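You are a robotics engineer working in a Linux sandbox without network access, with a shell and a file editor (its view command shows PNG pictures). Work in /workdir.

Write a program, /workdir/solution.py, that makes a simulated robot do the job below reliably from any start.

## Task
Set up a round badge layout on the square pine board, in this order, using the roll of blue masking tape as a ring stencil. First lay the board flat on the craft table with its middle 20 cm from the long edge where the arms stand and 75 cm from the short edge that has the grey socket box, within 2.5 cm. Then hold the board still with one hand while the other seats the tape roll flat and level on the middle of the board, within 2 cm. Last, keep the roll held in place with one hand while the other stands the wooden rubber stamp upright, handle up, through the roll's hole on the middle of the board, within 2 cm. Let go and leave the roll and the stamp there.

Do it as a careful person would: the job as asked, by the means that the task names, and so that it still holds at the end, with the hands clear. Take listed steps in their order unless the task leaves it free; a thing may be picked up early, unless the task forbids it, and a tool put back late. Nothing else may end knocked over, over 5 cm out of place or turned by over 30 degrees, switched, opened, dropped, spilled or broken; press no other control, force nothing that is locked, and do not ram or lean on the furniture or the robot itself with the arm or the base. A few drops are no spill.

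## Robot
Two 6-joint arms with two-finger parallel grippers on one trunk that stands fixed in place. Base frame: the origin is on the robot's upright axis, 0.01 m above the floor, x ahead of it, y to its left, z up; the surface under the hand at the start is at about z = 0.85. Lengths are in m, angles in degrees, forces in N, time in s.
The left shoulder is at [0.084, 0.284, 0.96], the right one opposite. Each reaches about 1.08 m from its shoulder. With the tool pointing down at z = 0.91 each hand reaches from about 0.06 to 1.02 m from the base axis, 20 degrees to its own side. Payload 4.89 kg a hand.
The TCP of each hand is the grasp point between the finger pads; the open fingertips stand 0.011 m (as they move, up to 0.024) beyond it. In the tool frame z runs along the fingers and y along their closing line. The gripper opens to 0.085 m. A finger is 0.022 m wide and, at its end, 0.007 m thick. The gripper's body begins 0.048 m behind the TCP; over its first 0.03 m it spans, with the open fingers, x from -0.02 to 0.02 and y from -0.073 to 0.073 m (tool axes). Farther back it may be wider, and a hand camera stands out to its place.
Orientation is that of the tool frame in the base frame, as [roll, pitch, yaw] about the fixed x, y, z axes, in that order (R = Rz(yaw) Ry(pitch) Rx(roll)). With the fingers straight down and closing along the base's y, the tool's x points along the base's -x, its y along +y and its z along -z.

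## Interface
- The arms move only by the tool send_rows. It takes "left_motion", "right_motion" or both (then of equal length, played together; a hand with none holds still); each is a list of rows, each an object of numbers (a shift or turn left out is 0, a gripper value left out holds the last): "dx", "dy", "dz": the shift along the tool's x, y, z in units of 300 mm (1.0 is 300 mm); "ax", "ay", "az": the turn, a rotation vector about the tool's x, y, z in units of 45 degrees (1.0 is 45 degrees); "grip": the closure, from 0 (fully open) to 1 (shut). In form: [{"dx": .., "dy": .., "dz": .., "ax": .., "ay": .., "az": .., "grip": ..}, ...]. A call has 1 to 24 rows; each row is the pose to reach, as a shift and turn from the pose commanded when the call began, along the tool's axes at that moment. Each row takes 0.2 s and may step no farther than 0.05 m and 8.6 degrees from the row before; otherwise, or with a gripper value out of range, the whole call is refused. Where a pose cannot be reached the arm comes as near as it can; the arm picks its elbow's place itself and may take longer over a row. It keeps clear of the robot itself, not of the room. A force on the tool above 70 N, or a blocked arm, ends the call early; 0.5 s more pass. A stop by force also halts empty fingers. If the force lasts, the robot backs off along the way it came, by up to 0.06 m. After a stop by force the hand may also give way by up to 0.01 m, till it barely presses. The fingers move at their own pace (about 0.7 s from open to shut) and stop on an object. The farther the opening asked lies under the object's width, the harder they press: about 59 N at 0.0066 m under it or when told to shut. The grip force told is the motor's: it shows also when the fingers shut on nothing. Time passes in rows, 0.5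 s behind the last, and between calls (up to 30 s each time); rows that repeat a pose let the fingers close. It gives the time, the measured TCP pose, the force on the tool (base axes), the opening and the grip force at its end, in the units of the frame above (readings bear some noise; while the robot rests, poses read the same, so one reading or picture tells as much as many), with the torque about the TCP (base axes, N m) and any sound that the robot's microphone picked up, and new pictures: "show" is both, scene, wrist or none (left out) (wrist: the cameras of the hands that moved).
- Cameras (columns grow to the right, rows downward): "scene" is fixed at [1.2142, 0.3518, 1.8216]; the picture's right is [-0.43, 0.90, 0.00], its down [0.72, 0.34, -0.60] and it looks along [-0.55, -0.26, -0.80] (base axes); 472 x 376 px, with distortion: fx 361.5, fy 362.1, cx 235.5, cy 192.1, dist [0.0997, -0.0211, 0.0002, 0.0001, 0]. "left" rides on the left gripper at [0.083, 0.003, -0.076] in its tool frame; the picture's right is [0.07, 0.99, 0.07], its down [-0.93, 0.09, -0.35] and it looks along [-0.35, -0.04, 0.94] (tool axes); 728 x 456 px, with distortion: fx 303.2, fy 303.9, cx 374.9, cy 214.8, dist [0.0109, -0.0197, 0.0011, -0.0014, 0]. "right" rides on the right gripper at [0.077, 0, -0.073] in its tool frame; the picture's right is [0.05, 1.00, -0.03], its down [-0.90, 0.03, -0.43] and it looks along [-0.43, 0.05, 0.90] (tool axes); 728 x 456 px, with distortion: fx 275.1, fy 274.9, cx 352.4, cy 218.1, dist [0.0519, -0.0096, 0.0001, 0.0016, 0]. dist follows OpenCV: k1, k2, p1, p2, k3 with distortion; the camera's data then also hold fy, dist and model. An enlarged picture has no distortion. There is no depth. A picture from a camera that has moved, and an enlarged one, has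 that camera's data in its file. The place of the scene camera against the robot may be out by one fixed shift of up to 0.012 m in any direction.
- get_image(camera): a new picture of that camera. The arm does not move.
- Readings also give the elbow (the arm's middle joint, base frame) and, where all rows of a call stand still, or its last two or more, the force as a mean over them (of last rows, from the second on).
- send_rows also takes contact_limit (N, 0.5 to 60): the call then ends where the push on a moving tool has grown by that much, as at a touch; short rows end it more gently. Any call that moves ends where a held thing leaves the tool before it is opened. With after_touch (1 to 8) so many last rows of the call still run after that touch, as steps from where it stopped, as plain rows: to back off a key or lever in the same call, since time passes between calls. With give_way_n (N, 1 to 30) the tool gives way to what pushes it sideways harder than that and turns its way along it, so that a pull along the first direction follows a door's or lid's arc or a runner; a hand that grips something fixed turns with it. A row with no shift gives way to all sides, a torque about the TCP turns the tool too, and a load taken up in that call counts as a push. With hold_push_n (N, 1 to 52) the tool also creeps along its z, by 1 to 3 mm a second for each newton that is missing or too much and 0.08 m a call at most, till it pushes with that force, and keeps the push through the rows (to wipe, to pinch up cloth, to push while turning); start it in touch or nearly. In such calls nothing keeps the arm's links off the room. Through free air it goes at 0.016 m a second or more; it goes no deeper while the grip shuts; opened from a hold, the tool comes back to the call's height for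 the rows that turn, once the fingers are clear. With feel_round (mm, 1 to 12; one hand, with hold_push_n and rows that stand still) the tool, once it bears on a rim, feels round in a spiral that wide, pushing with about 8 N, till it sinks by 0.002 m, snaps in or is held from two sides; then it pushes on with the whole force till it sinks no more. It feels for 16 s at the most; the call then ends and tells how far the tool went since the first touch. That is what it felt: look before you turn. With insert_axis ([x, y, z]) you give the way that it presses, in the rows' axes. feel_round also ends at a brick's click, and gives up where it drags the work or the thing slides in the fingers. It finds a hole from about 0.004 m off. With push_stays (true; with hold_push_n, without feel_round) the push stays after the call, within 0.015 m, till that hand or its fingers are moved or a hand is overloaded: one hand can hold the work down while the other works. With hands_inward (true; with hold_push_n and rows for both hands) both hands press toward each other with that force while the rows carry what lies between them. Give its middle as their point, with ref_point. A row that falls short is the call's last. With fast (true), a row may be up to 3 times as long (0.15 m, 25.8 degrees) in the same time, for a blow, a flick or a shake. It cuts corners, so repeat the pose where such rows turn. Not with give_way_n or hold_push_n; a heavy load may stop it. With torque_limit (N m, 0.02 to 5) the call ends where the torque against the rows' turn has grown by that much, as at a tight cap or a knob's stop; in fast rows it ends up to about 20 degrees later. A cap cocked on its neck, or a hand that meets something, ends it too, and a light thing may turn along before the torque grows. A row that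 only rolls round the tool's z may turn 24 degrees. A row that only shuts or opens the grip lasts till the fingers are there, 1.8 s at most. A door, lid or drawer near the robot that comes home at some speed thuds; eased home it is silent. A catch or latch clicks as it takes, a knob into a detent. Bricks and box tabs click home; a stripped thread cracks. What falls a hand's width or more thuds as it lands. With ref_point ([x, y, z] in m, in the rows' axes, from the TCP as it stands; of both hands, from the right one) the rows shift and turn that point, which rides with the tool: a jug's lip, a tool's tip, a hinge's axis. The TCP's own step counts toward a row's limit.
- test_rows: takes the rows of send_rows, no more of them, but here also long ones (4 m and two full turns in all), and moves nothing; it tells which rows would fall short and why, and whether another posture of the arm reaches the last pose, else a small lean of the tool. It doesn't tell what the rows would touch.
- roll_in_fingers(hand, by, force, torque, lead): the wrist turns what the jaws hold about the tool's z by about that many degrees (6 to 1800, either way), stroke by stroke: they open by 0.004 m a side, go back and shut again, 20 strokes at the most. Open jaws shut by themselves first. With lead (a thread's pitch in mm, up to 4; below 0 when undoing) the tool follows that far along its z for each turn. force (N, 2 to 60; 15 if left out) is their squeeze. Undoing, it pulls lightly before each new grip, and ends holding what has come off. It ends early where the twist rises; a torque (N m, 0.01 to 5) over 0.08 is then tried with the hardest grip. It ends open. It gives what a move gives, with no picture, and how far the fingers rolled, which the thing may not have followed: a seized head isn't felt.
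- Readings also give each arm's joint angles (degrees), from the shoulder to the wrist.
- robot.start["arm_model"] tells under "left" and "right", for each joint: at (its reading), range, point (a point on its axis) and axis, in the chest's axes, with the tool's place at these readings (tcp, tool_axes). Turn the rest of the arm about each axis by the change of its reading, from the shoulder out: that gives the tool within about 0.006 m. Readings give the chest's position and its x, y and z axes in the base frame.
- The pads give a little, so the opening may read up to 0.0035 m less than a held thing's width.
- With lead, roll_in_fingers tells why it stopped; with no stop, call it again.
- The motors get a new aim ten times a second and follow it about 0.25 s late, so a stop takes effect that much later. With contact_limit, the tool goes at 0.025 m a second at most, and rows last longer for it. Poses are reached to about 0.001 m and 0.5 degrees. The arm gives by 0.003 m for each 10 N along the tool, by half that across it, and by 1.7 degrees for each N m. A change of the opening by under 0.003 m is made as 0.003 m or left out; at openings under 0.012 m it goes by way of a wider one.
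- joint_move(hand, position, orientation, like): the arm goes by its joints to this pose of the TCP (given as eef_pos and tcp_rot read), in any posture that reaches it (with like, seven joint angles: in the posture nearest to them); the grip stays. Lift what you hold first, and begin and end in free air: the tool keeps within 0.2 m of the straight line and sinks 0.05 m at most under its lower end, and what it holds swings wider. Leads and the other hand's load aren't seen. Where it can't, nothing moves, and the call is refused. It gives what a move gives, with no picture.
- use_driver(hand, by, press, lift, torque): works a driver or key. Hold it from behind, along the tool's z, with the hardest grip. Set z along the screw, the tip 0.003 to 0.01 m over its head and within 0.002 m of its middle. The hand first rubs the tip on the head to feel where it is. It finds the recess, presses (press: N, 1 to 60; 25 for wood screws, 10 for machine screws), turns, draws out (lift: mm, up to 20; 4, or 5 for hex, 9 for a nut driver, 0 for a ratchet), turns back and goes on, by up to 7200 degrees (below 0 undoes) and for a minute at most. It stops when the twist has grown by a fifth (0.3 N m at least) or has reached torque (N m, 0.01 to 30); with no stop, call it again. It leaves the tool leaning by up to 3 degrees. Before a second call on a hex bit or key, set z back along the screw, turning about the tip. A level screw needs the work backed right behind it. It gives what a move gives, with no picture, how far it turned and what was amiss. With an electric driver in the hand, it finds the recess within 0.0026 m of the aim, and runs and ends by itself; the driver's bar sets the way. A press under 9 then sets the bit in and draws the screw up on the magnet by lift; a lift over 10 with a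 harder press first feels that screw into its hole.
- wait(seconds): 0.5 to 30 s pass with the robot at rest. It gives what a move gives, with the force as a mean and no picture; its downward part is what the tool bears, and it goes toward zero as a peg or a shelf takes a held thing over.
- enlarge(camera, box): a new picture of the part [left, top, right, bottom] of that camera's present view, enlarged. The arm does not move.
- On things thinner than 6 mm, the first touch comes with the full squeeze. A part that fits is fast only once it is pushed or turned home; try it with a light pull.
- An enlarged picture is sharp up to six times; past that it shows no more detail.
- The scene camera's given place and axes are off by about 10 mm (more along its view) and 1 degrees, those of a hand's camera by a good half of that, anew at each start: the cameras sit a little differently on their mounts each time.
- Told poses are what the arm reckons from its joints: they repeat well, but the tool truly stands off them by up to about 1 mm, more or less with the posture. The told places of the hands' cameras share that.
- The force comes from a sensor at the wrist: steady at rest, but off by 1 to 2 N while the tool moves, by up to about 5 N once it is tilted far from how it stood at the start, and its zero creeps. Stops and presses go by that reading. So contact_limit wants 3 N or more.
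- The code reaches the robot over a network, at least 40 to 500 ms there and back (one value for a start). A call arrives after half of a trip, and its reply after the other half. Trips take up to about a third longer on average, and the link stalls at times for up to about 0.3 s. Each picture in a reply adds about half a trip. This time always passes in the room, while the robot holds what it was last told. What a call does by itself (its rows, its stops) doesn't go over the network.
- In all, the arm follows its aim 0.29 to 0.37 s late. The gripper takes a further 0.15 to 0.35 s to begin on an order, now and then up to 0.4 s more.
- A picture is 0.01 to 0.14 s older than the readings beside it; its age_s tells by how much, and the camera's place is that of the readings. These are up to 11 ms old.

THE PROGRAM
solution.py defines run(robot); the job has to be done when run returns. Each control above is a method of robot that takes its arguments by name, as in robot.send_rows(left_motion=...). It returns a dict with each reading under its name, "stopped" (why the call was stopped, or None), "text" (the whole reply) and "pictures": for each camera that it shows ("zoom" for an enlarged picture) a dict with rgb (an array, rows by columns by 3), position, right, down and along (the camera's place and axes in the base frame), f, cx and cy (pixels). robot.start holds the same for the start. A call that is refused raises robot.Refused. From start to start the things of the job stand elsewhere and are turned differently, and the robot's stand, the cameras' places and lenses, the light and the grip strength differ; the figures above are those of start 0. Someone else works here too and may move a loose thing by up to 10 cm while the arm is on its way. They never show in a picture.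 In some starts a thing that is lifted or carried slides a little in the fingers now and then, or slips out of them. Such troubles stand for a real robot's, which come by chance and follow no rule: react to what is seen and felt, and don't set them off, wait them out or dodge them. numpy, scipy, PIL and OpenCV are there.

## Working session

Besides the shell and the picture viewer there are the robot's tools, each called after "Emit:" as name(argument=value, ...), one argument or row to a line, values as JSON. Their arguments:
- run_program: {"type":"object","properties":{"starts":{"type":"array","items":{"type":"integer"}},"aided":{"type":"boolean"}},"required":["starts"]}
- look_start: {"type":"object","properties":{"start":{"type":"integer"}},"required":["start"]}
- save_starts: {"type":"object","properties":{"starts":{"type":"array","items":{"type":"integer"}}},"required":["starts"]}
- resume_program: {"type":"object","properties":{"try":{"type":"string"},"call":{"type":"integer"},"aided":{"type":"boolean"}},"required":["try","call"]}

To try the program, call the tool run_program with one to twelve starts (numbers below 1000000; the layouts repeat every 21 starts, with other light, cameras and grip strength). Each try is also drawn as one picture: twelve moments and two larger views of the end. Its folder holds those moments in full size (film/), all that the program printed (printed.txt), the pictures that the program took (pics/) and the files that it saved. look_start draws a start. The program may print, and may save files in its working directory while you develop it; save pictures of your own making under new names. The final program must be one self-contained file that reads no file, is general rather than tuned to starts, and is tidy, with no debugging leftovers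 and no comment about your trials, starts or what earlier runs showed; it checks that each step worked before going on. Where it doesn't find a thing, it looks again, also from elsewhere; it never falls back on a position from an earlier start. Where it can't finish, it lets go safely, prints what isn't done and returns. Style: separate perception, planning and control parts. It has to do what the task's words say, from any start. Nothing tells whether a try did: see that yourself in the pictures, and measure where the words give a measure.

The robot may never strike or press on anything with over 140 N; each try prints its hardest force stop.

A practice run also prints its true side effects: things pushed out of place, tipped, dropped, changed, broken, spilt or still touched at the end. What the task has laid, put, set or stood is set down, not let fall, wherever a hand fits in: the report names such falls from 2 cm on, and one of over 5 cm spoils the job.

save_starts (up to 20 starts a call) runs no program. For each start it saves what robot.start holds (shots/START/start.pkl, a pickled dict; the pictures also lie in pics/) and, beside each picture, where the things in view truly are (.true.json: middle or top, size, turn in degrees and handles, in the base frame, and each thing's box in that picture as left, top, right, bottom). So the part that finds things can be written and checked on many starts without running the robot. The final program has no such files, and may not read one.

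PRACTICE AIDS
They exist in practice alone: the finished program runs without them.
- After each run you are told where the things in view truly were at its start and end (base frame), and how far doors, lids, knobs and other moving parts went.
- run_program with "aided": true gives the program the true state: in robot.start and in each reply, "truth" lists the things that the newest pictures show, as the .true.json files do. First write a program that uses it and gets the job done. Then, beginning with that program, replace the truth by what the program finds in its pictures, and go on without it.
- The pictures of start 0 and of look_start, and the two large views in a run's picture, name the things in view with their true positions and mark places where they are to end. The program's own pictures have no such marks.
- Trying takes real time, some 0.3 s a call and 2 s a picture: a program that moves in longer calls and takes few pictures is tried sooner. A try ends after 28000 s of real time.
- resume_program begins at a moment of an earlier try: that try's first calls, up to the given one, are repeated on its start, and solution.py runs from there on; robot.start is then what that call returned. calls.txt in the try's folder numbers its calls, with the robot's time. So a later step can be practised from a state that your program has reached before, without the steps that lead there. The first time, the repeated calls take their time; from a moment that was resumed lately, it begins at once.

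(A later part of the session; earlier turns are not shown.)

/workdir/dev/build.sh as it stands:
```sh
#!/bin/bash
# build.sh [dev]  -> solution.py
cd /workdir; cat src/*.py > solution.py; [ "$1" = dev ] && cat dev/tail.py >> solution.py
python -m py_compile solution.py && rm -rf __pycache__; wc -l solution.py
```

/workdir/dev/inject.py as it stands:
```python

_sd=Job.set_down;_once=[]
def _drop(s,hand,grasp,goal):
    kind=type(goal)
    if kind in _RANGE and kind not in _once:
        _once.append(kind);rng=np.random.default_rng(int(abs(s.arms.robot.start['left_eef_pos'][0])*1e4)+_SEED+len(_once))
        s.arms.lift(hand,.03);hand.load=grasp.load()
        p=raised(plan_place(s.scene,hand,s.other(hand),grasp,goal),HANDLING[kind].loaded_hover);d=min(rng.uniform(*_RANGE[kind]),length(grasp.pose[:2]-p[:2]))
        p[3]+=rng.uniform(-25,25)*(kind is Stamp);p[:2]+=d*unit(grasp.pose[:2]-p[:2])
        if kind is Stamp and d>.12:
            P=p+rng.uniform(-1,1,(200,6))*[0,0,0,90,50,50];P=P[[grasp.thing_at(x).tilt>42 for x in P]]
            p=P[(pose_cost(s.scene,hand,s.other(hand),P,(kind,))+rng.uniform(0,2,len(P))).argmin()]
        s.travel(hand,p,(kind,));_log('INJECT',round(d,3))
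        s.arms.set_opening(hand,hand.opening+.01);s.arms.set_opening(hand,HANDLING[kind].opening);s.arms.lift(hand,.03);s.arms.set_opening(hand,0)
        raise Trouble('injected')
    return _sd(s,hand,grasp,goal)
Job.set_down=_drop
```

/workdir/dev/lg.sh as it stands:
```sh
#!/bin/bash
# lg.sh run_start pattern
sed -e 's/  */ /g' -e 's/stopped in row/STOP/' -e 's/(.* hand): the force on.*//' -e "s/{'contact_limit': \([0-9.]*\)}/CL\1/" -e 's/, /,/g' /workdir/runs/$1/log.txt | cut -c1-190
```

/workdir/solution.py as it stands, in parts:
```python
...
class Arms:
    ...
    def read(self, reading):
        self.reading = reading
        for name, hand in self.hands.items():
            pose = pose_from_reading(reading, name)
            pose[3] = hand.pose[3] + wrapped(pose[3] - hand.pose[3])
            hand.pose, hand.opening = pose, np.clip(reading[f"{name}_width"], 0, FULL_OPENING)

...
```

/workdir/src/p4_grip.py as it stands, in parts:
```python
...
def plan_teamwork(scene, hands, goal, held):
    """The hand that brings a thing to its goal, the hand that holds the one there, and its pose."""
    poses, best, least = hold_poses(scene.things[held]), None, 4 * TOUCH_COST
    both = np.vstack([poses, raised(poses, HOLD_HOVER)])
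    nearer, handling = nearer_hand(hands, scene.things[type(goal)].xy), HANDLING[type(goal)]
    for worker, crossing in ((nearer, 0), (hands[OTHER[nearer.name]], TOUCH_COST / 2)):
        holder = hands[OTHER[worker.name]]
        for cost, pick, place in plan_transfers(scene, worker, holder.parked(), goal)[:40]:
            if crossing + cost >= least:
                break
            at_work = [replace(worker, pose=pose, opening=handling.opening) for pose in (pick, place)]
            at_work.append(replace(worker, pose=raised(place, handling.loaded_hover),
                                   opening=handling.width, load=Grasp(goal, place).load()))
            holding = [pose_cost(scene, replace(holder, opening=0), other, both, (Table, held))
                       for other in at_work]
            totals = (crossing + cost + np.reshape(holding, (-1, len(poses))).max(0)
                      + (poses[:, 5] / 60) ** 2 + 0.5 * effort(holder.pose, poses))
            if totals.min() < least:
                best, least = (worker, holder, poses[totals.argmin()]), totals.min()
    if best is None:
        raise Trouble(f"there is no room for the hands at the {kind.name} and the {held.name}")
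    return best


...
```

```bash
cd /workdir && cat dev/ev.sh; dev/ev.sh 020_start122 | head -90; python3 -m pyflakes solution.py 2>&1 | head; python3 -c "import pylint" ; python3 -c "import flake8"; cat dev/tail.py
```

```text
#!/bin/bash
# ev.sh run_start : events from the first trouble on
/workdir/dev/lg.sh $1 | awk '/left the t|INJECT|TROUBLE/{f=1} f' | grep -E '^(SEE|CONTRA.*True|TOUCH [-0-9]|INHAND|INJECT|CARRY|TROUBLE|ROUTE cost [0-9.]* max ([5-9]|[0-9][0-9]))|left the t' | grep -vE 'SEE v[0-9]* board|TROUBLE in (stand_stamp|seat_roll|review)' | sed -e 's/ age 0//' -e 's/; the commanded.*//' -e 's/ T\[.*\] oF/ oF/' | cut -c1-130 | uniq
INJECT 0.137
SEE v38 tape roll [ 0.802 -0.042 0.878] yaw -0 s1.004 q1.00 T0 err [-0.3 -0.4 0.5] 0d tilt 0
SEE v39 stamp NOT FOUND
SEE v40 stamp NOT FOUND
SEE v40 stamp [ 0.829 -0.168 0.88 ] yaw 160 s1.000 q0.89 T79 err [-0.6 -1.8 -1.5] 1d tilt 77
SEE v41 stamp NOT FOUND
SEE v42 stamp [ 0.829 -0.167 0.882] yaw 160 s1.000 q0.97 T82 err [-0.8 -0.5 -1.3] 1d tilt 77
SEE v43 stamp [ 0.829 -0.167 0.879] yaw 160 s1.000 q0.96 T77 err [-1.1 -1.5 -1.5] 1d tilt 77
CARRY [ 0.851 -0.113 0.943 -113.8 17.2 -21.4 ] -> [ 0.652 -0.267 0.946 -0.294 5.227 -20.54 ] rise 0.003 edge 0.06
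INHAND v44 stamp used False q0.96 shift [0. 0. 0.] tilt 89.0 err [ 0.3 3.9 -1. ] blind [ 0.3 3.9 -1. ] truetilt 89
TOUCH -1.2
SEE v46 stamp [ 0.718 -0.265 0.881] yaw -82 s1.000 q0.95 T88 err [1.4 0.4 0.5] -0d tilt 89
SEE v47 stamp [ 0.714 -0.267 0.873] yaw -82 s1.000 q0.94 T80 err [-1.8 -0.8 -2.5] -0d tilt 89
SEE v48 stamp [ 0.716 -0.266 0.872] yaw -82 s1.000 q0.92 T81 err [-0.2 -0.3 -3.6] -0d tilt 89
CARRY [ 0.652 -0.275 0.922 7.4 -29.8 0.2 ] -> [ 0.722 -0.258 0.976 53.081 51.272 -0.534] rise 0.013 edge 0.06
INHAND v49 stamp used False q0.92 shift [0. 0. 0.] tilt 0.2 err [ 9. 11.4 -5.1] blind [ 9. 11.4 -5.1] truetilt 44
TOUCH -6.2
SEE v51 stamp NOT FOUND
SEE v52 stamp NOT FOUND
SEE v52 stamp [ 0.697 -0.291 0.882] yaw 143 s1.000 q0.95 T88 err [-1.5 -1.8 1.2] -0d tilt 89
SEE v54 tape roll [ 0.802 -0.042 0.878] yaw 0 s1.005 q1.00 T0 err [-0.2 -0.4 0.5] 0d tilt 0
SEE v55 stamp [ 0.696 -0.291 0.884] yaw 142 s1.000 q0.93 T89 err [-2. -1.8 3.2] -1d tilt 89
SEE v56 stamp [ 0.697 -0.29 0.883] yaw 143 s1.000 q0.97 T88 err [-1.5 -1.4 2.9] -0d tilt 89
CARRY [ 0.737 -0.238 0.924 53.1 38.8 1.9 ] -> [ 0.711 -0.271 0.976 44.022 -48.611 1.358] rise 0.000 edge 0.11
INHAND v57 stamp used True q0.92 shift [ 2.7 1.2 -0.5] tilt 2.4 err [-1.6 -1.9 -2.5] blind [-2.7 -2.4 -2. ] truetilt 2
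TOUCH -1.1
SEE v59 stamp [ 0.718 -0.265 0.866] yaw 135 s1.006 q0.98 T0 err [-0.5 -0.7 0.2] 2d tilt 0
TOUCH -0.9
SEE v60 tape roll [ 0.801 -0.042 0.878] yaw 0 s1.004 q1.00 T0 err [-0.9 0.1 0.5] 0d tilt 0
SEE v61 stamp [ 0.718 -0.265 0.866] yaw 133 s0.999 q0.99 T0 err [-0.4 -0.9 -0.1] 0d tilt 0
CARRY [ 0.716 -0.266 0.965 45. -9.9 -0.3 ] -> [ 0.8 -0.043 0.99 51.649 -9.9 -0.3 ] rise 0.002 edge 0.12
INHAND v63 stamp used True q0.94 shift [ 0.3 0.2 -1.1] tilt 0.5 err [ 0.1 -0.5 -1.6] blind [-0.1 -0.5 -0.5] truetilt 1
TOUCH -0.1
SEE v66 tape roll [ 0.802 -0.042 0.878] yaw -0 s1.004 q1.00 T0 err [ 0.3 -0.3 0.5] 0d tilt 0
SEE v67 stamp [ 0.801 -0.042 0.878] yaw 135 s1.006 q0.93 T0 err [-0.6 -0.7 0.1] -1d tilt 0
python3.13: No module named pyflakes


# ---- development only ----
import pickle as _pk, traceback as _tb, time as _tm
_L=open('log.txt','w');_V=[];_T={};_N={Board:'square pine plaque',Roll:'masking tape',Stamp:'rubber stamp'};_J=[];_C=[0];_U=[]
np.set_printoptions(suppress=True,precision=3,linewidth=200)
def _log(*a): print(*a,file=_L,flush=True)
class _R:
    def __init__(s,r): s.r=r;s.start=r.start;s.Refused=r.Refused
    def __getattr__(s,n):
        def f(**k):
            r=getattr(s.r,n)(**k);_C[0]+=1
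            for t in r.get('truth') or []: _T[t['name']]=dict(t,call=_C[0])
            hs=[h for h in HANDS if h+'_motion' in k]
            if len(hs)==1:
                h=hs[0];o={a:b for a,b in k.items() if 'motion' not in a and a!='insert_axis'}
                _log(f"  #{_C[0]} t{r['time_s']} {h[0]} n{len(k[h+'_motion'])} g{k[h+'_motion'][0].get('grip','')!s:.4} {o or ''} {pose_from_reading(r,h)} w{r[h+'_width']} F{r[h+'_ft_force']} T{r[h+'_ft_torque']} oF{r[OTHER[h]+'_ft_force'][2]} {r['stopped'] or ''}")
            return r
        return f
def _err(k,q):
    t=_T.get(_N[k])
    s=f'{k.name} {q.foot} yaw {q.yaw:.0f} s{q.scale:.3f} q{q.support:.2f}'
    if t: s+=f" T{q.tilt:.0f} err {((q.world([0,0,{Board:.006,Roll:.0125,Stamp:.039}[k]])-t['centre'])*1000).round(1)} {0 if k is Roll else wrapped(q.yaw-t['yaw'],90 if k is Board else 180):.0f}d tilt {t.get('tilt')} age {_C[0]-t['call']}"
    return s
def _wrap(c,n,after=None):
    g=getattr(c,n)
    def f(s,*a,**k):
        if not after: _log(n,*[getattr(x,'name','') for x in a])
        try: r=g(s,*a,**k)
        except Trouble as e: _log('TROUBLE in',n,e);raise
        if after: after(s,r,*a)
        return r
    setattr(c,n,f)
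for _n in ('survey','lay_board','push_board','seat_roll','stand_stamp','holding','take','set_down','review','locate','park'): _wrap(Job,_n)
def _upd(s,r,k,v,*a):
    _log(f'SEE v{len(_V)-1}',_err(k,s.things[k]) if r else k.name+' NOT FOUND');_U.append((len(_V)-1,k.__name__,r,s.things[k].__dict__.copy()))
_wrap(Scene,'update',_upd)
_wrap(Scene,'contradicts',lambda s,r,k,v:_log(f'CONTRA v{len(_V)-1}',r,_err(k,s.things[k])))
_wrap(Scene,'__init__',lambda s,r,t,th,H:(_J.append((t.__dict__.copy(),{k.__name__:q.__dict__.copy() for k,q in th.items()},H)),_log('SCENE',t,'mark',s.mark,*[_err(k,q) for k,q in th.items()])))
_wrap(Arms,'lower',lambda s,r,*a:_log('TOUCH',r and round(r*1000,1)))
_wrap(View,'__init__',lambda s,r,p,h,pose,o:_V.append((s,p,dict(_T),_C[0])))
_sg=Job.sight_grasp
def _sight(s,hand,grasp):
    e=grasp.thing_at(hand.pose);g=_sg(s,hand,grasp);k=Roll if isinstance(e,Roll) else Stamp
    if 'truth' in s.arms.robot.start: s.arms.robot.get_image(camera='scene')
    q=g.thing_at(hand.pose);t=_T.get(_N[k]);m=[0,0,.0125 if k is Roll else .039]
    _G.append((len(_V)-2,k.__name__,e.__dict__.copy(),hand.name,hand.pose,t,_C[0]))
    _log(f'INHAND v{len(_V)-2} {k.name} used {g is not grasp} q{q.support:.2f} shift {((q.foot-e.foot)*1000).round(1)} tilt {q.tilt:.1f}',f"err {((q.world(m)-t['centre'])*1000).round(1)} blind {((e.world(m)-t['centre'])*1000).round(1)} truetilt {t.get('tilt')} age {_C[0]-t['call']}" if t else '')
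    return g
Job.sight_grasp=_sight;_G=[]
_pr=plan_route
def plan_route(scene,hand,other,goal,handled=()):
    r=_pr(scene,hand,other,goal,handled);c=pose_cost(scene,hand,other,between(r,.01),handled)
    if c.max()>1: _log(f'ROUTE cost {c[0]:.1f} max {c.max():.1f} end {c[-1]:.1f}')
    if len(hand.load) and length(r[0,:3]-r[-1,:3])>.02: _log(f'CARRY {r[0]} -> {r[-1]} rise {r[:,2].max()-r[[0,-1],2].max():.3f} edge {scene.table.local(r[:,:2])[:,0].min():.2f}')
    return r
_run=run
def run(robot):
    t=_tm.process_time()
    try: _run(_R(robot))
    finally:
        _log('cpu',_tm.process_time()-t)
        _pk.dump(dict(views=[dict(picture=p,hand=v.hand,pose=v.pose,opening=v.opening,place=v.place,axes=v.axes,paper=v.paper,depth=cv2.imencode(".png",np.clip(v.free_depth*250,0,255).astype("u1"))[1],truth=t,call=c) for v,p,t,c in _V],scene=_J,updates=_U,grasps=_G,start={k:v for k,v in robot.start.items() if k!='pictures'}),open('dbg.pkl','wb'))Traceback (most recent call last):
  File "<string>", line 1, in <module>
    import pylint
ModuleNotFoundError: No module named 'pylint'
Traceback (most recent call last):
  File "<string>", line 1, in <module>
    import flake8
ModuleNotFoundError: No module named 'flake8'
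```

```bash
cd /workdir && sed -i 's/no room for the hands at the {kind.name}/no room for the hands at the {goal.name}/' src/p4_grip.py && cat > dev/lint.py <<'E'
import ast,symtable,builtins,re,sys,collections
src=open('/workdir/solution.py').read()
top=symtable.symtable(src,'s','exec');G={s.get_name() for s in top.get_symbols() if s.is_assigned() or s.is_imported()}
def walk(t):
    for s in t.get_symbols():
        n=s.get_name()
        if s.is_referenced() and s.is_global() and n not in G and not hasattr(builtins,n): print('UNDEFINED',n,'in',t.get_name(),t.get_lineno())
    for c in t.get_children(): walk(c)
walk(top)
tree=ast.parse(src)
for f in ast.walk(tree):
    if isinstance(f,ast.FunctionDef):
        st={n.id for n in ast.walk(f) if isinstance(n,ast.Name) and isinstance(n.ctx,ast.Store)}|{a.arg for a in f.args.args}
        ld={n.id for n in ast.walk(f) if isinstance(n,ast.Name) and isinstance(n.ctx,ast.Load)}
        for n in st-ld-{'_','self','cls'}: print('unused local',n,f.name)
W=collections.Counter(re.findall(r'\w+',src))
names=G|{f.name for f in ast.walk(tree) if isinstance(f,ast.FunctionDef)}|{n.attr for n in ast.walk(tree) if isinstance(n,ast.Attribute) and isinstance(n.ctx,ast.Store)}
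for n in sorted(names):
    if W[n]<2: print('unused',n)
for i,l in enumerate(src.split('\n'),1):
    if len(l)>108: print('long',i,len(l))
E
dev/build.sh && python3 dev/lint.py; dev/build.sh dev && (cat dev/inject.py; echo; echo "_SEED,_RANGE=0,{Stamp:(.01,.11),Roll:(.01,.16)}") >> solution.py; tail -3 solution.py
```

```text
1793 solution.py
unused local score likely_places
unused local eye outline
unused permutations
unused run
long 889 110
long 1594 113
1856 solution.py
Job.set_down=_drop

_SEED,_RANGE=0,{Stamp:(.01,.11),Roll:(.01,.16)}
```

Emit:
run_program(
  starts=[123,124,125,126,127,128,129,130],
  aided=true,
)

```text
start 123: the program ran to its end; ended at 641 s after 245 calls; force stops 0; side effects: none; picture: runs/021_start123/film.png
truly, at the start (base frame, m): square pine plaque middle [0.721, 0.126, 0.871], turned -100.0 degrees; table front strip top [0.695, -0.079, 0.865], turned -96.0 degrees; masking tape middle [0.673, -0.311, 0.877], turned -21.0 degrees; rubber stamp middle [0.568, -0.601, 0.904], turned -94.0 degrees; dark blue felt squeegee middle [0.868, -0.37, 0.867], turned -147.0 degrees; round paint brush middle [0.954, -0.304, 0.872], turned -22.0 degrees; heat tool switch middle [0.989, -0.593, 0.921], slid to 0.0 (shut 0.0, open 0.009); craft heat tool middle [0.966, -0.59, 0.89], turned 174.0 degrees; heat tool plug middle [0.837, -0.771, 0.937], turned 174.0 degrees; paint stir stick middle [1.007, -0.24, 0.866], turned -104.0 degrees; steel teaspoon middle [1.072, -0.33, 0.936], turned -110.0 degrees
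truly, at the end (base frame, m): square pine plaque middle [0.77, -0.066, 0.871], turned -73.0 degrees; table front strip top [0.695, -0.079, 0.865], turned -96.0 degrees; masking tape middle [0.767, -0.064, 0.889], turned -51.0 degrees; rubber stamp middle [0.766, -0.066, 0.916], turned -39.0 degrees
truly, parts that move: heat tool switch slides from 0 (shut) to 9 (open) mm: 0 at the start, 0 to 0 on the way, 0 at the end
Setback: injected.
Setback: the tape roll has turned in the fingers.
Setback: the tape roll has turned in the fingers.
Setback: the tape roll has turned in the fingers.
Setback: injected.
Done: the board is on its mark, with the tape roll and the stamp on its middle.

start 124: the program ran to its end; ended at 470 s after 186 calls; force stops 0; side effects: none; picture: runs/021_start124/film.png
truly, at the start (base frame, m): square pine plaque middle [0.76, 0.29, 0.861], turned -40.0 degrees; table front strip top [0.754, 0.016, 0.855], turned -94.0 degrees; masking tape middle [0.709, -0.372, 0.867], turned -72.0 degrees; rubber stamp middle [0.714, -0.515, 0.894], turned -82.0 degrees; ink bottle cap middle [0.771, -0.173, 0.979], turned 120.0 degrees; black ink bottle middle [0.771, -0.173, 0.919], turned 120.0 degrees; wide flat glue brush middle [0.978, 0.133, 0.861], turned 81.0 degrees
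truly, at the end (base frame, m): square pine plaque middle [0.824, 0.033, 0.861], turned -80.0 degrees; table front strip top [0.754, 0.016, 0.855], turned -94.0 degrees; masking tape middle [0.824, 0.033, 0.879], turned -20.0 degrees; rubber stamp middle [0.823, 0.032, 0.906], turned -21.0 degrees; ink bottle cap middle [0.784, -0.177, 0.979], turned 117.0 degrees
truly, parts that move: heat tool switch slides from 0 (shut) to 9 (open) mm: 0 at the start, 0 to 0 on the way, 0 at the end
Setback: injected.
Setback: injected.
Done: the board is on its mark, with the tape roll and the stamp on its middle.

start 125: the program ran to its end; ended at 456 s after 179 calls; force stops 0; side effects: none; picture: runs/021_start125/film.png
truly, at the start (base frame, m): square pine plaque middle [0.726, 0.434, 0.872], turned 178.0 degrees; table front strip top [0.667, 0.04, 0.866], turned -91.0 degrees; masking tape middle [0.594, -0.316, 0.878], turned -39.0 degrees; rubber stamp middle [0.751, -0.409, 0.905], turned -97.0 degrees; glue bottle nozzle cap middle [0.759, -0.191, 1.068], turned 41.0 degrees; big white glue bottle middle [0.759, -0.191, 0.96], turned 41.0 degrees; dark blue felt squeegee middle [0.923, -0.266, 0.868], turned -137.0 degrees; lid middle [0.632, -0.623, 0.968], turned -178.0 degrees; tea tin middle [0.632, -0.623, 0.92], turned -178.0 degrees; round paint brush middle [0.944, -0.163, 0.873], turned -17.0 degrees; heat tool switch middle [1.004, -0.447, 0.922], slid to 0.0 (shut 0.0, open 0.009); craft heat tool middle [0.981, -0.447, 0.891], turned 179.0 degrees; heat tool plug middle [0.868, -0.638, 0.938], turned 179.0 degrees; steel teaspoon middle [1.07, -0.226, 0.937], turned -67.0 degrees; white tea mug middle [1.075, -0.198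, 0.925], turned -53.0 degrees
truly, at the end (base frame, m): square pine plaque middle [0.745, 0.057, 0.872], turned -173.0 degrees; table front strip top [0.667, 0.04, 0.866], turned -91.0 degrees; masking tape middle [0.745, 0.058, 0.89], turned -43.0 degrees; rubber stamp middle [0.746, 0.057, 0.917], turned -73.0 degrees; lid middle [0.632, -0.623, 0.968], turned -178.0 degrees; tea tin middle [0.632, -0.623, 0.92], turned -178.0 degrees; glue bottle nozzle cap middle [0.759, -0.191, 1.068], turned 41.0 degrees; big white glue bottle middle [0.759, -0.191, 0.96], turned 41.0 degrees
truly, parts that move: heat tool switch slides from 0 (shut) to 9 (open) mm: 0 at the start, 0 to 0 on the way, 0 at the end
Setback: injected.
Setback: injected.
Done: the board is on its mark, with the tape roll and the stamp on its middle.

start 126: the program ran to its end; ended at 448 s after 174 calls; force stops 0; side effects: none; picture: runs/021_start126/film.png
truly, at the start (base frame, m): 
truly, at the end (base frame, m): square pine plaque middle [0.742, 0.093, 0.856], turned -173.0 degrees; table front strip top [0.682, 0.07, 0.85], turned -85.0 degrees; masking tape middle [0.742, 0.092, 0.875], turned 159.0 degrees; rubber stamp middle [0.741, 0.093, 0.901], turned -20.0 degrees
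Setback: injected.
Setback: injected.
Done: the board is on its mark, with the tape roll and the stamp on its middle.

start 127: the program ran to its end; ended at 545 s after 198 calls; force stops 0; side effects: none; picture: runs/021_start127/film.png
truly, at the start (base frame, m): square pine plaque middle [0.738, 0.362, 0.858], turned 164.0 degrees; table front strip top [0.747, 0.007, 0.852], turned -92.0 degrees; masking tape middle [0.751, -0.222, 0.865], turned 112.0 degrees; rubber stamp middle [0.755, -0.399, 0.891], turned -93.0 degrees
truly, at the end (base frame, m): square pine plaque middle [0.823, 0.015, 0.858], turned 169.0 degrees; table front strip top [0.747, 0.007, 0.852], turned -92.0 degrees; masking tape middle [0.822, 0.013, 0.877], turned 110.0 degrees; rubber stamp middle [0.823, 0.015, 0.903], turned -10.0 degrees
truly, parts that move: heat tool switch slides from 0 (shut) to 9 (open) mm: 0 at the start, 0 to 0 on the way, 0 at the end
Setback: injected.
Setback: injected.
Done: the board is on its mark, with the tape roll and the stamp on its middle.

start 128: the program ran to its end; ended at 665 s after 225 calls; force stops 0; side effects: none; picture: runs/021_start128/film.png
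truly, at the start (base frame, m): square pine plaque middle [0.726, 0.272, 0.873], turned 102.0 degrees; table front strip top [0.731, 0.052, 0.867], turned -89.0 degrees; masking tape middle [0.71, -0.248, 0.88], turned -101.0 degrees; rubber stamp middle [0.754, -0.442, 0.906], turned -70.0 degrees; dark blue felt squeegee middle [0.944, -0.214, 0.87], turned -126.0 degrees; glue bottle nozzle cap middle [0.913, 0.461, 1.07], turned -49.0 degrees; big white glue bottle middle [0.913, 0.461, 0.961], turned -49.0 degrees
truly, at the end (base frame, m): square pine plaque middle [0.806, 0.072, 0.873], turned 115.0 degrees; table front strip top [0.731, 0.052, 0.867], turned -89.0 degrees; masking tape middle [0.803, 0.074, 0.892], turned -93.0 degrees; rubber stamp middle [0.804, 0.074, 0.918], turned -41.0 degrees; glue bottle nozzle cap middle [0.913, 0.461, 1.07], turned -49.0 degrees
truly, parts that move: heat tool switch slides from 0 (shut) to 9 (open) mm: 0 at the start, 0 to 0 on the way, 0 at the end
Setback: stopped in row 21 (right hand): the held thing left the tool; the commanded pose is now the measured one.
Setback: injected.
Setback: the tape roll is not under the holding hand.
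Done: the board is on its mark, with the tape roll and the stamp on its middle.

start 129: the program ran to its end; ended at 601 s after 230 calls; force stops 0; side effects: none; picture: runs/021_start129/film.png
truly, at the start (base frame, m): square pine plaque middle [0.667, 0.289, 0.871], turned 7.0 degrees; table front strip top [0.675, 0.055, 0.865], turned -92.0 degrees; masking tape middle [0.75, -0.138, 0.877], turned 19.0 degrees; rubber stamp middle [0.735, -0.31, 0.904], turned -75.0 degrees; stain bottle nozzle cap middle [0.609, -0.43, 1.041], turned 68.0 degrees; brown stain squeeze bottle middle [0.612, -0.432, 0.945], turned 68.0 degrees; lid middle [0.72, 0.585, 0.978], turned 123.0 degrees; tea tin middle [0.72, 0.585, 0.925], turned 123.0 degrees; dark blue felt squeegee middle [0.936, -0.25, 0.867], turned -74.0 degrees
truly, at the end (base frame, m): square pine plaque middle [0.751, 0.062, 0.871], turned -10.0 degrees; table front strip top [0.675, 0.055, 0.865], turned -92.0 degrees; masking tape middle [0.75, 0.062, 0.889], turned 25.0 degrees; rubber stamp middle [0.749, 0.064, 0.916], turned -170.0 degrees; stain bottle nozzle cap middle [0.609, -0.43, 1.041], turned 68.0 degrees; brown stain squeeze bottle middle [0.612, -0.432, 0.945], turned 68.0 degrees; lid middle [0.72, 0.585, 0.978], turned 123.0 degrees; tea tin middle [0.72, 0.585, 0.925], turned 123.0 degrees
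truly, parts that move: heat tool switch slides from 0 (shut) to 9 (open) mm: 0 at the start, 0 to 0 on the way, 0 at the end
Setback: injected.
Setback: injected.
Setback: the stamp does not come down in its place.
Done: the board is on its mark, with the tape roll and the stamp on its middle.

start 130: the program ran to its end; ended at 592 s after 206 calls; force stops 0; side effects: none; picture: runs/021_start130/film.png
truly, at the start (base frame, m): square pine plaque middle [0.805, 0.446, 0.861], turned 71.0 degrees; table front strip top [0.705, 0.103, 0.855], turned -85.0 degrees; masking tape middle [0.785, -0.261, 0.867], turned -98.0 degrees; rubber stamp middle [0.676, -0.414, 0.894], turned -97.0 degrees; lid middle [0.613, 0.59, 0.958], turned -130.0 degrees; tea tin middle [0.613, 0.59, 0.909], turned -130.0 degrees; mug middle [0.678, -0.092, 0.906], turned -137.0 degrees; wood stain tin middle [0.668, 0.756, 0.914], turned -45.0 degrees; short speckled paper offcut middle [0.928, 0.631, 0.855], its own corners [[0.978, 0.608, 0.855], [0.895, 0.654, 0.855], [0.878, 0.651, 0.855], [0.973, 0.598, 0.855]], 100% lying open; wide flat glue brush middle [0.947, 0.175, 0.861], turned 88.0 degrees
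truly, at the end (base frame, m): square pine plaque middle [0.773, 0.127, 0.861], turned 92.0 degrees; table front strip top [0.705, 0.103, 0.855], turned -85.0 degrees; masking tape middle [0.772, 0.128, 0.879], turned -92.0 degrees; rubber stamp middle [0.772, 0.128, 0.906], turned -50.0 degrees; lid middle [0.613, 0.59, 0.958], turned -130.0 degrees; tea tin middle [0.613, 0.59, 0.909], turned -130.0 degrees; wood stain tin middle [0.668, 0.756, 0.914], turned -45.0 degrees
Setback: injected.
Setback: injected.
Done: the board is on its mark, with the tape roll and the stamp on its middle.
```

```bash
cd /workdir && dev/lg.sh 021_start124 | grep -nE 'ROUTE|CARRY|INJECT|TROUBLE' | cut -c1-150; echo; dev/lg.sh 021_start124 | awk '/ r n/' | python3 -c "
import sys,re
for l in sys.stdin:
    F=[float(x) for x in re.search(r'F\[(.*?)\]',l).group(1).split(',')]
    if max(map(abs,F[:2]))>2.2: print(l.strip()[:150])
"; echo; dev/ev.sh 021_start123 | head -30
```

```text
61:ROUTE cost 0.0 max 24.4 end 24.4
62:CARRY [ 0.708 -0.419 0.91 0.1 -0.2 0.1 ] -> [ 0.792 -0.136 0.922 0. -0.1 0.1 ] rise 0.016 edge 0.11
65:INJECT 0.125
73:TROUBLE in seat_roll injected
109:ROUTE cost 6.4 max 6.4 end 0.0
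110:CARRY [ 0.742 -0.082 0.912 -110.1 0.1 0. ] -> [ 0.78 0.022 0.924 -80.1 0.1 0.1 ] rise 0.000 edge 0.12
159:ROUTE cost 0.0 max 10.0 end 10.0
160:CARRY [ 0.712 -0.515 0.952 8.3 -9.9 -0.2 ] -> [ 0.803 -0.061 0.978 61.812 -9.9 -0.1 ] rise 0.000 edge 0.12
164:INJECT 0.096
172:TROUBLE in stand_stamp injected
214:ROUTE cost 0.3 max 2.9 end 2.9
215:CARRY [ 0.805 -0.059 0.963 40.8 -10.1 0.1 ] -> [ 0.822 0.033 0.976 49.693 -10.1 0.1 ] rise 0.004 edge 0.18


INJECT 0.128
SEE v27 tape roll [ 0.717 -0.192 0.863] yaw 0 s1.033 q1.00 T0 err [ 0.1 -1.6 -9.1] 0d tilt 8
TOUCH 0.7
SEE v28 tape roll [ 0.722 -0.193 0.863] yaw 0 s1.059 q0.92 T0 err [ 5.1 -2.5 -8.8] 0d tilt 8
CARRY [ 0.681 -0.218 0.921 -59.9 0.3 0.1 ] -> [ 0.728 -0.091 0.937 -60. 0.2 1.5 ] rise 0.020 edge 0.13
TROUBLE in set_down the tape roll has turned in the fingers
CARRY [ 0.728 -0.091 0.937 -60.2 0.1 1.6 ] -> [ 0.681 -0.218 0.925 -60. 0.2 1.5 ] rise 0.000 edge 0.13
TOUCH 0.5
SEE v33 tape roll [ 0.722 -0.197 0.863] yaw 0 s1.035 q1.00 T0 err [-1.1 -0.6 -9.1] 0d tilt 8
TOUCH 0.8
SEE v34 tape roll [ 0.727 -0.199 0.863] yaw 0 s1.056 q0.90 T0 err [ 3.9 -2.7 -8.8] 0d tilt 8
CARRY [ 0.686 -0.223 0.921 -60. -0.1 0.2 ] -> [ 0.728 -0.091 0.935 -60.1 -0.1 1. ] rise 0.011 edge 0.13
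TROUBLE in set_down the tape roll has turned in the fingers
CARRY [ 0.728 -0.09 0.935 -60.1 0. 1.1 ] -> [ 0.686 -0.223 0.923 -60.1 -0.1 1. ] rise 0.000 edge 0.13
TOUCH 0.8
SEE v39 tape roll [ 0.726 -0.202 0.863] yaw 0 s1.035 q1.00 T0 err [ 0.1 -1.3 -9.1] 0d tilt 8
TOUCH 0.9
SEE v40 tape roll [ 0.73 -0.204 0.863] yaw -0 s1.049 q0.89 T0 err [ 4.4 -2.8 -8.9] 0d tilt 8
CARRY [ 0.689 -0.228 0.921 -59.8 0.1 -0.2 ] -> [ 0.728 -0.091 0.935 -59.9 0.2 0.3 ] rise 0.005 edge 0.14
TROUBLE in set_down the tape roll has turned in the fingers
CARRY [ 0.728 -0.09 0.935 -60. 0.2 0.6 ] -> [ 0.689 -0.228 0.923 -59.9 0.2 0.3 ] rise 0.000 edge 0.14
TOUCH 0.5
SEE v45 tape roll [ 0.729 -0.207 0.863] yaw -0 s1.033 q1.00 T0 err [-0.7 -0.5 -9.1] 0d tilt 8
TOUCH 0.9
SEE v46 tape roll [ 0.733 -0.209 0.863] yaw -0 s1.043 q0.89 T0 err [ 3.4 -1.9 -9. ] 0d tilt 8
CARRY [ 0.691 -0.233 0.921 -59.6 0. 0. ] -> [ 0.727 -0.091 0.934 -59.7 0.1 0.6 ] rise 0.006 edge 0.14
INHAND v48 tape roll used True q0.77 shift [ 1.1 -2.1 3.4] tilt 9.5 err [ 2.7 -1.6 -4.9] blind [ 1.2 2.7 -8.1] truetilt 7
TOUCH -0.3
SEE v51 tape roll [ 0.766 -0.064 0.875] yaw -0 s1.002 q1.00 T0 err [-0.1 -0.1 -1.6] 0d tilt 0
SEE v52 stamp [ 0.568 -0.601 0.863] yaw 86 s1.002 q0.98 T0 err [ 0.5 0.4 -1.9] -0d tilt 0
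```

View /workdir/runs/021_start124/film.png

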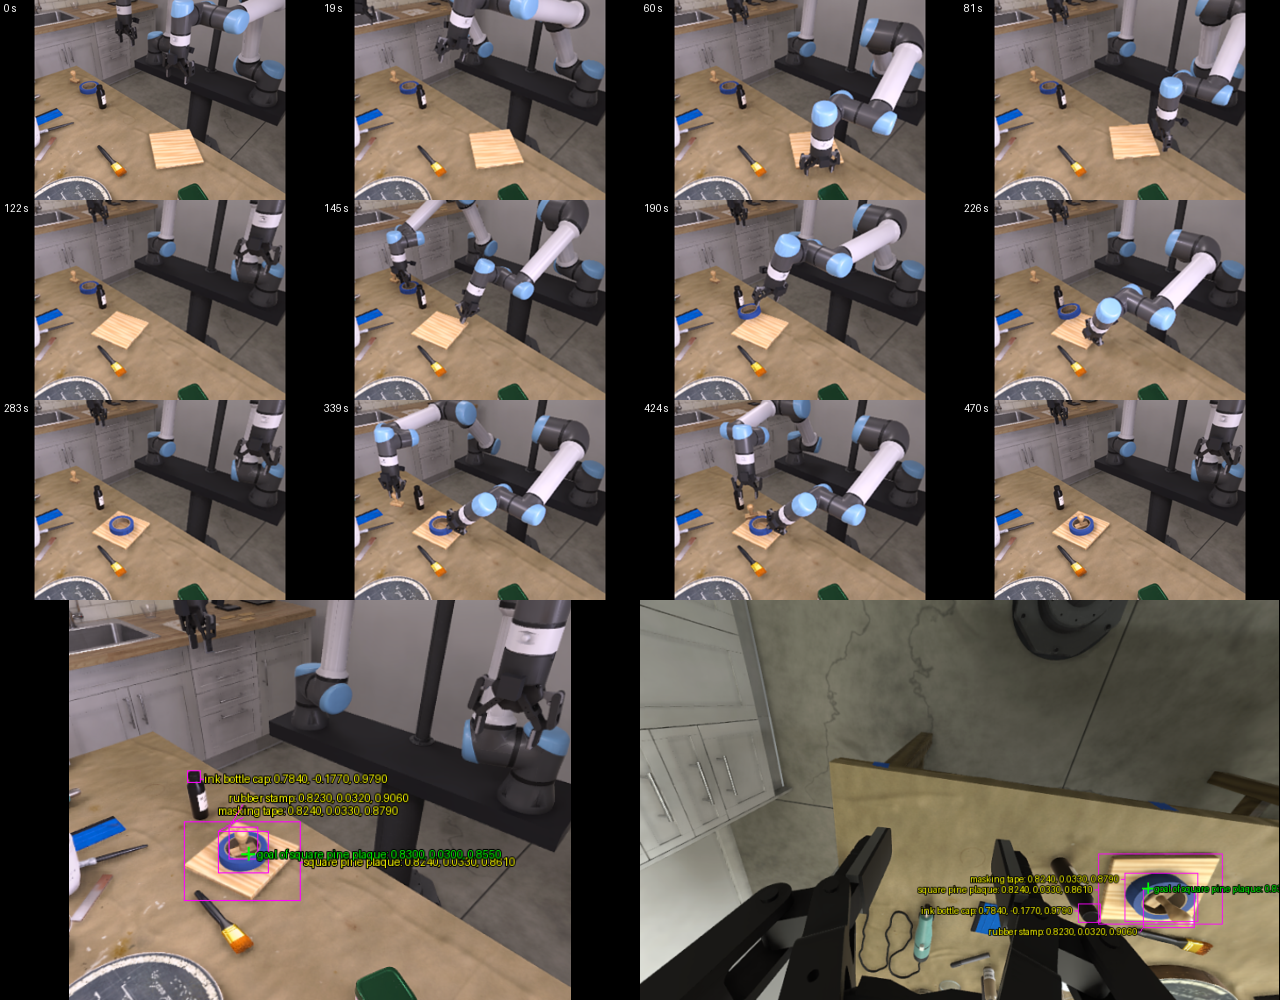

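```bash
cd /workdir && cat > dev/t_scale.py <<'E'
import glob,re,collections,numpy as np
D=collections.defaultdict(list)
for f in sorted(glob.glob('runs/01[5-9]_*/log.txt')+glob.glob('runs/02*_*/log.txt')):
    t=open(f).read();m=re.search(r'SCENE.*',t)
    if not m: continue
    S=dict(zip(('board','tape roll','stamp'),map(float,re.findall(r' s(\d\.\d+) q',m.group(0)))))
    for k,v in S.items(): D[k,'survey'].append(v-1)
    for k,s,T,e,tt in re.findall(r'SEE v\d+ (board|tape roll|stamp) \[.*?\] yaw \S+ s(\S+) q\S+ T(\d+) err \[(.*?)\] \S+ tilt (\S+)',t):
        if T=='0':
            ez=float(e.split()[2]);ok=abs(ez)<3.5 and tt in('0','1')
            D[k,'ok' if ok else 'bad'].append(float(s)-S[k])
            if not ok or abs(float(s)-S[k])>.02: print(f[5:17],k,s,S[k],ez,tt)
for k in sorted(D): print(k,len(D[k]),np.percentile(D[k],[0,2,50,98,100]).round(3))
E
python3 dev/t_scale.py; dev/ev.sh 021_start128 | head -24; echo; dev/ev.sh 021_start129 | tail -24
```

```text
017_start100 stamp 1.008 0.981 1.3 0
017_start100 stamp 1.008 0.981 1.3 0
017_start100 stamp 1.008 0.981 1.3 0
017_start100 stamp 1.007 0.981 1.3 0
017_start100 stamp 1.008 0.981 1.3 0
017_start100 stamp 1.007 0.981 1.3 0
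017_start100 stamp 1.010 0.981 1.4 0
017_start100 stamp 1.008 0.981 1.3 0
017_start100 stamp 1.008 0.981 1.3 0
017_start102 stamp 1.055 1.006 33.0 105
017_start103 tape roll 1.000 1.005 12.4 0
017_start104 tape roll 0.989 1.01 1.1 0
017_start104 stamp 1.005 0.984 1.0 0
017_start104 tape roll 0.989 1.01 1.1 0
017_start105 tape roll 0.995 1.006 10.4 0
017_start105 tape roll 0.998 1.006 10.4 0
017_start105 tape roll 1.007 1.006 10.5 0
017_start105 tape roll 1.007 1.006 10.5 0
017_start106 tape roll 1.003 1.005 11.9 0
017_start107 stamp 1.005 1.004 24.6 121
017_start107 stamp 0.981 1.004 23.6 121
017_start107 stamp 1.005 1.004 24.6 121
017_start107 stamp 1.034 1.004 25.7 121
017_start107 stamp 0.968 1.004 23.1 121
019_start100 tape roll 1.034 1.007 -7.1 9
019_start100 tape roll 1.042 1.007 -7.0 8
019_start100 stamp 1.051 0.988 37.9 89
019_start105 tape roll 1.007 1.007 11.0 0
019_start107 tape roll 1.032 1.002 -5.1 8
019_start107 tape roll 1.039 1.002 -5.0 8
019_start108 tape roll 1.022 0.995 -3.7 7
019_start108 tape roll 1.033 0.995 -3.6 7
019_start109 tape roll 0.993 1.002 14.2 0
019_start109 stamp 0.982 0.995 -16.9 59
019_start109 stamp 0.997 0.995 -23.3 0
019_start110 stamp 1.006 0.981 1.7 0
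019_start111 tape roll 1.019 1.004 -5.3 7
019_start111 tape roll 1.047 1.004 -4.9 7
019_start111 stamp 1.001 0.974 1.0 0
019_start111 stamp 0.998 0.974 24.9 89
019_start111 stamp 0.997 0.974 0.9 0
019_start111 stamp 0.996 0.974 0.7 0
019_start112 tape roll 1.029 0.99 -4.6 6
019_start112 tape roll 1.040 0.99 -4.5 6
020_start113 stamp 1.001 0.979 13.9 0
020_start115 stamp 1.009 0.987 -0.6 0
020_start115 stamp 1.010 0.987 -0.6 0
020_start116 stamp 0.986 1.016 -0.1 0
020_start116 stamp 0.993 1.016 0.2 0
020_start117 tape roll 0.999 1.003 10.9 0
020_start117 stamp 1.001 1.004 22.5 89
020_start117 stamp 1.007 1.004 11.7 0
020_start120 stamp 0.998 0.962 1.4 0
020_start120 stamp 0.998 0.962 1.4 0
020_start120 stamp 0.995 0.962 1.1 0
020_start120 stamp 0.995 0.962 1.1 0
020_start120 stamp 0.999 0.962 1.3 0
021_start123 tape roll 1.033 1.005 -9.1 8
021_start123 tape roll 1.059 1.005 -8.8 8
021_start123 tape roll 1.035 1.005 -9.1 8
021_start123 tape roll 1.056 1.005 -8.8 8
021_start123 tape roll 1.035 1.005 -9.1 8
021_start123 tape roll 1.049 1.005 -8.9 8
021_start123 tape roll 1.033 1.005 -9.1 8
021_start123 tape roll 1.043 1.005 -9.0 8
021_start124 tape roll 1.046 1.009 -9.9 9
021_start124 tape roll 1.034 1.009 -9.1 9
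021_start124 stamp 1.016 0.996 -1.3 0
021_start125 stamp 0.997 0.972 0.4 0
021_start125 stamp 1.002 0.972 0.4 0
021_start125 stamp 0.993 0.972 0.1 0
021_start125 stamp 1.010 0.972 0.7 0
021_start126 tape roll 0.999 1.004 10.3 0
021_start126 tape roll 0.999 1.004 10.4 0
021_start126 tape roll 0.999 1.004 10.4 0
021_start126 stamp 0.991 1.014 -1.4 0
021_start126 stamp 1.001 1.014 -26.1 0
021_start127 stamp 0.987 1.008 -1.0 0
021_start127 stamp 1.001 1.008 -25.6 0
021_start128 stamp 1.004 0.981 -0.4 0
021_start128 stamp 1.004 0.981 -0.4 0
021_start128 stamp 1.004 0.981 -0.3 0
021_start128 stamp 1.003 0.981 -0.4 0
021_start128 stamp 1.008 0.981 -0.3 0
021_start130 tape roll 1.006 1.008 12.6 0
021_start130 stamp 1.009 0.998 12.3 0
('board', 'ok') 287 [-0.008 -0.007 -0.004  0.001  0.002]
('board', 'survey') 52 [-0.013 -0.011 -0.007  0.001  0.004]
('stamp', 'bad') 16 [-0.036 -0.032  0.001  0.059  0.063]
('stamp', 'ok') 140 [-0.03  -0.021  0.005  0.036  0.038]
('stamp', 'survey') 52 [-0.041 -0.038 -0.008  0.014  0.016]
('tape roll', 'bad') 33 [-0.011 -0.01   0.027  0.052  0.054]
('tape roll', 'ok') 323 [-0.021 -0.013 -0.003  0.01   0.011]
('tape roll', 'survey') 52 [-0.01  -0.005  0.003  0.01   0.011]
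 #57 t150.1 r n23 g [ 0.76 0.017 0.933 -46.9 1.1 -0.2 ] w0.0 F[0.4,0.2,-0.3] oF7.0 STOP 21 (right hand): the held thing left the t
SEE v25 tape roll [ 0.79 -0.004 0.878] yaw 0 s1.006 q1.00 T0 err [-0.2 -0.4 -1. ] 0d tilt 0
TOUCH -0.3
SEE v26 tape roll [ 0.79 -0.004 0.878] yaw 0 s1.002 q1.00 T0 err [-0.4 0.1 -1.1] 0d tilt 0
CARRY [ 0.753 -0.035 0.936 -49.7 -0.1 0. ] -> [ 0.77 0.042 0.936 -49.7 -0.1 0. ] rise 0.000 edge 0.15
INHAND v28 tape roll used True q1.00 shift [ 0.6 -1.4 -0.3] tilt 0.4 err [ 1.2 0.2 -1. ] blind [ 0.6 1.6 -0.8] truetilt 0
TOUCH -0.1
SEE v31 tape roll [0.805 0.071 0.878] yaw -0 s1.006 q1.00 T0 err [ 0.3 -0.1 -1. ] 0d tilt 0
SEE v32 stamp [ 0.754 -0.442 0.866] yaw 110 s1.004 q0.96 T0 err [ 0.2 0.5 -0.4] 0d tilt 0
TOUCH -0.8
SEE v33 tape roll [0.805 0.071 0.878] yaw -0 s1.003 q1.00 T0 err [-0.8 0.3 -1. ] 0d tilt 0
SEE v34 stamp [ 0.754 -0.441 0.866] yaw 111 s1.004 q0.94 T0 err [ 0.2 0.7 -0.4] 1d tilt 0
CARRY [ 0.754 -0.442 0.965 20.6 -10.2 -0.1 ] -> [ 0.801 0.035 0.99 33.058 -10.3 -0.1 ] rise 0.000 edge 0.14
INJECT 0.035
SEE v37 tape roll [0.805 0.071 0.878] yaw 0 s1.004 q0.84 T0 err [-0.6 0.3 -1. ] 0d tilt 0
SEE v38 stamp NOT FOUND
SEE v39 stamp NOT FOUND
SEE v40 stamp NOT FOUND
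SEE v40 stamp [0.809 0.039 0.91 ] yaw 164 s1.000 q0.76 T83 err [-0.5 -1.6 -0.6] 7d tilt 81
SEE v41 stamp NOT FOUND
SEE v42 stamp [0.809 0.04 0.911] yaw 164 s1.000 q0.80 T82 err [-0.3 -1.5 0.8] 7d tilt 81
SEE v43 stamp NOT FOUND
CARRY [ 0.827 0.101 0.955 -109.4 -21.9 5.4 ] -> [ 0.736 -0.18 0.976 -171.445 59.92 -0.021] rise 0.008 edge 0.10
INHAND v44 stamp used False q0.80 shift [0. 0. 0.] tilt 0.3 err [-5.3 6.1 -2.1] blind [-5.3 6.1 -2.1] truetilt 19

SEE v45 stamp NOT FOUND
SEE v45 stamp [ 0.694 -0.023 0.883] yaw -9 s1.000 q0.81 T91 err [0.4 3.9 2. ] 0d tilt 89
SEE v46 stamp [ 0.694 -0.025 0.878] yaw -9 s1.000 q0.97 T88 err [-0.3 1.2 -0. ] 0d tilt 89
CARRY [ 0.684 -0.09 0.923 81.5 -30.8 -0.4 ] -> [ 0.68 -0.146 0.974 106.758 57.014 -0.119] rise 0.003 edge 0.11
INHAND v47 stamp used False q0.97 shift [0. 0. 0.] tilt 0.2 err [-0.7 1.8 -1.1] blind [-0.7 1.8 -1.1] truetilt 4
TOUCH 22.8
INHAND v48 stamp used False q0.97 shift [0. 0. 0.] tilt 0.2 err [ 0.2 -0. 21.3] blind [ 0.2 -0. 21.3] truetilt 6
TOUCH 22.9
INHAND v49 stamp used False q0.97 shift [0. 0. 0.] tilt 0.2 err [-0.9 -0.8 21.9] blind [-0.9 -0.8 21.9] truetilt 6
TOUCH 22.9
TROUBLE in set_down the stamp does not come down in its place
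CARRY [ 0.68 -0.147 0.954 106.7 56.9 0.1 ] -> [ 0.683 -0.09 0.935 81.5 -30.8 -0.4 ] rise 0.007 edge 0.10
 #186 t485.0 l n23 g [ 0.721 -0.079 0.965 95. 8.5 -0.6 ] w0.0 F[-0.2,0.6,-1.4] oF0.1 STOP 13 (left hand): the held thing left the 
TOUCH 68.0
SEE v52 tape roll [0.75 0.061 0.877] yaw 0 s0.993 q1.00 T0 err [-0.5 -0.9 0.2] 0d tilt 0
SEE v53 stamp [ 0.733 -0.063 0.865] yaw 11 s1.010 q1.00 T0 err [-0.5 0.4 0.4] 0d tilt 0
TOUCH -1.9
SEE v54 tape roll [0.75 0.062 0.877] yaw 0 s0.999 q1.00 T0 err [ 0. -0.3 0.3] 0d tilt 0
SEE v55 stamp [ 0.734 -0.064 0.865] yaw 11 s0.994 q1.00 T0 err [ 1.1 -1.4 -0.2] 0d tilt 0
CARRY [ 0.734 -0.067 0.962 101.2 -19.9 0.1 ] -> [ 0.75 0.06 0.988 100.168 -20. 0.1 ] rise 0.003 edge 0.19
INHAND v57 stamp used True q1.00 shift [-0.4 2.1 -0.7] tilt 1.9 err [ 0.9 -0.5 -1.1] blind [ 1.1 -1.3 -0.4] truetilt 0
TOUCH -0.0
SEE v60 tape roll [0.75 0.061 0.877] yaw 0 s0.992 q1.00 T0 err [-0. -0.6 0.2] 0d tilt 0
SEE v61 stamp [0.748 0.064 0.877] yaw 9 s1.004 q0.93 T0 err [-0.6 -0.4 -0. ] -1d tilt 0
```

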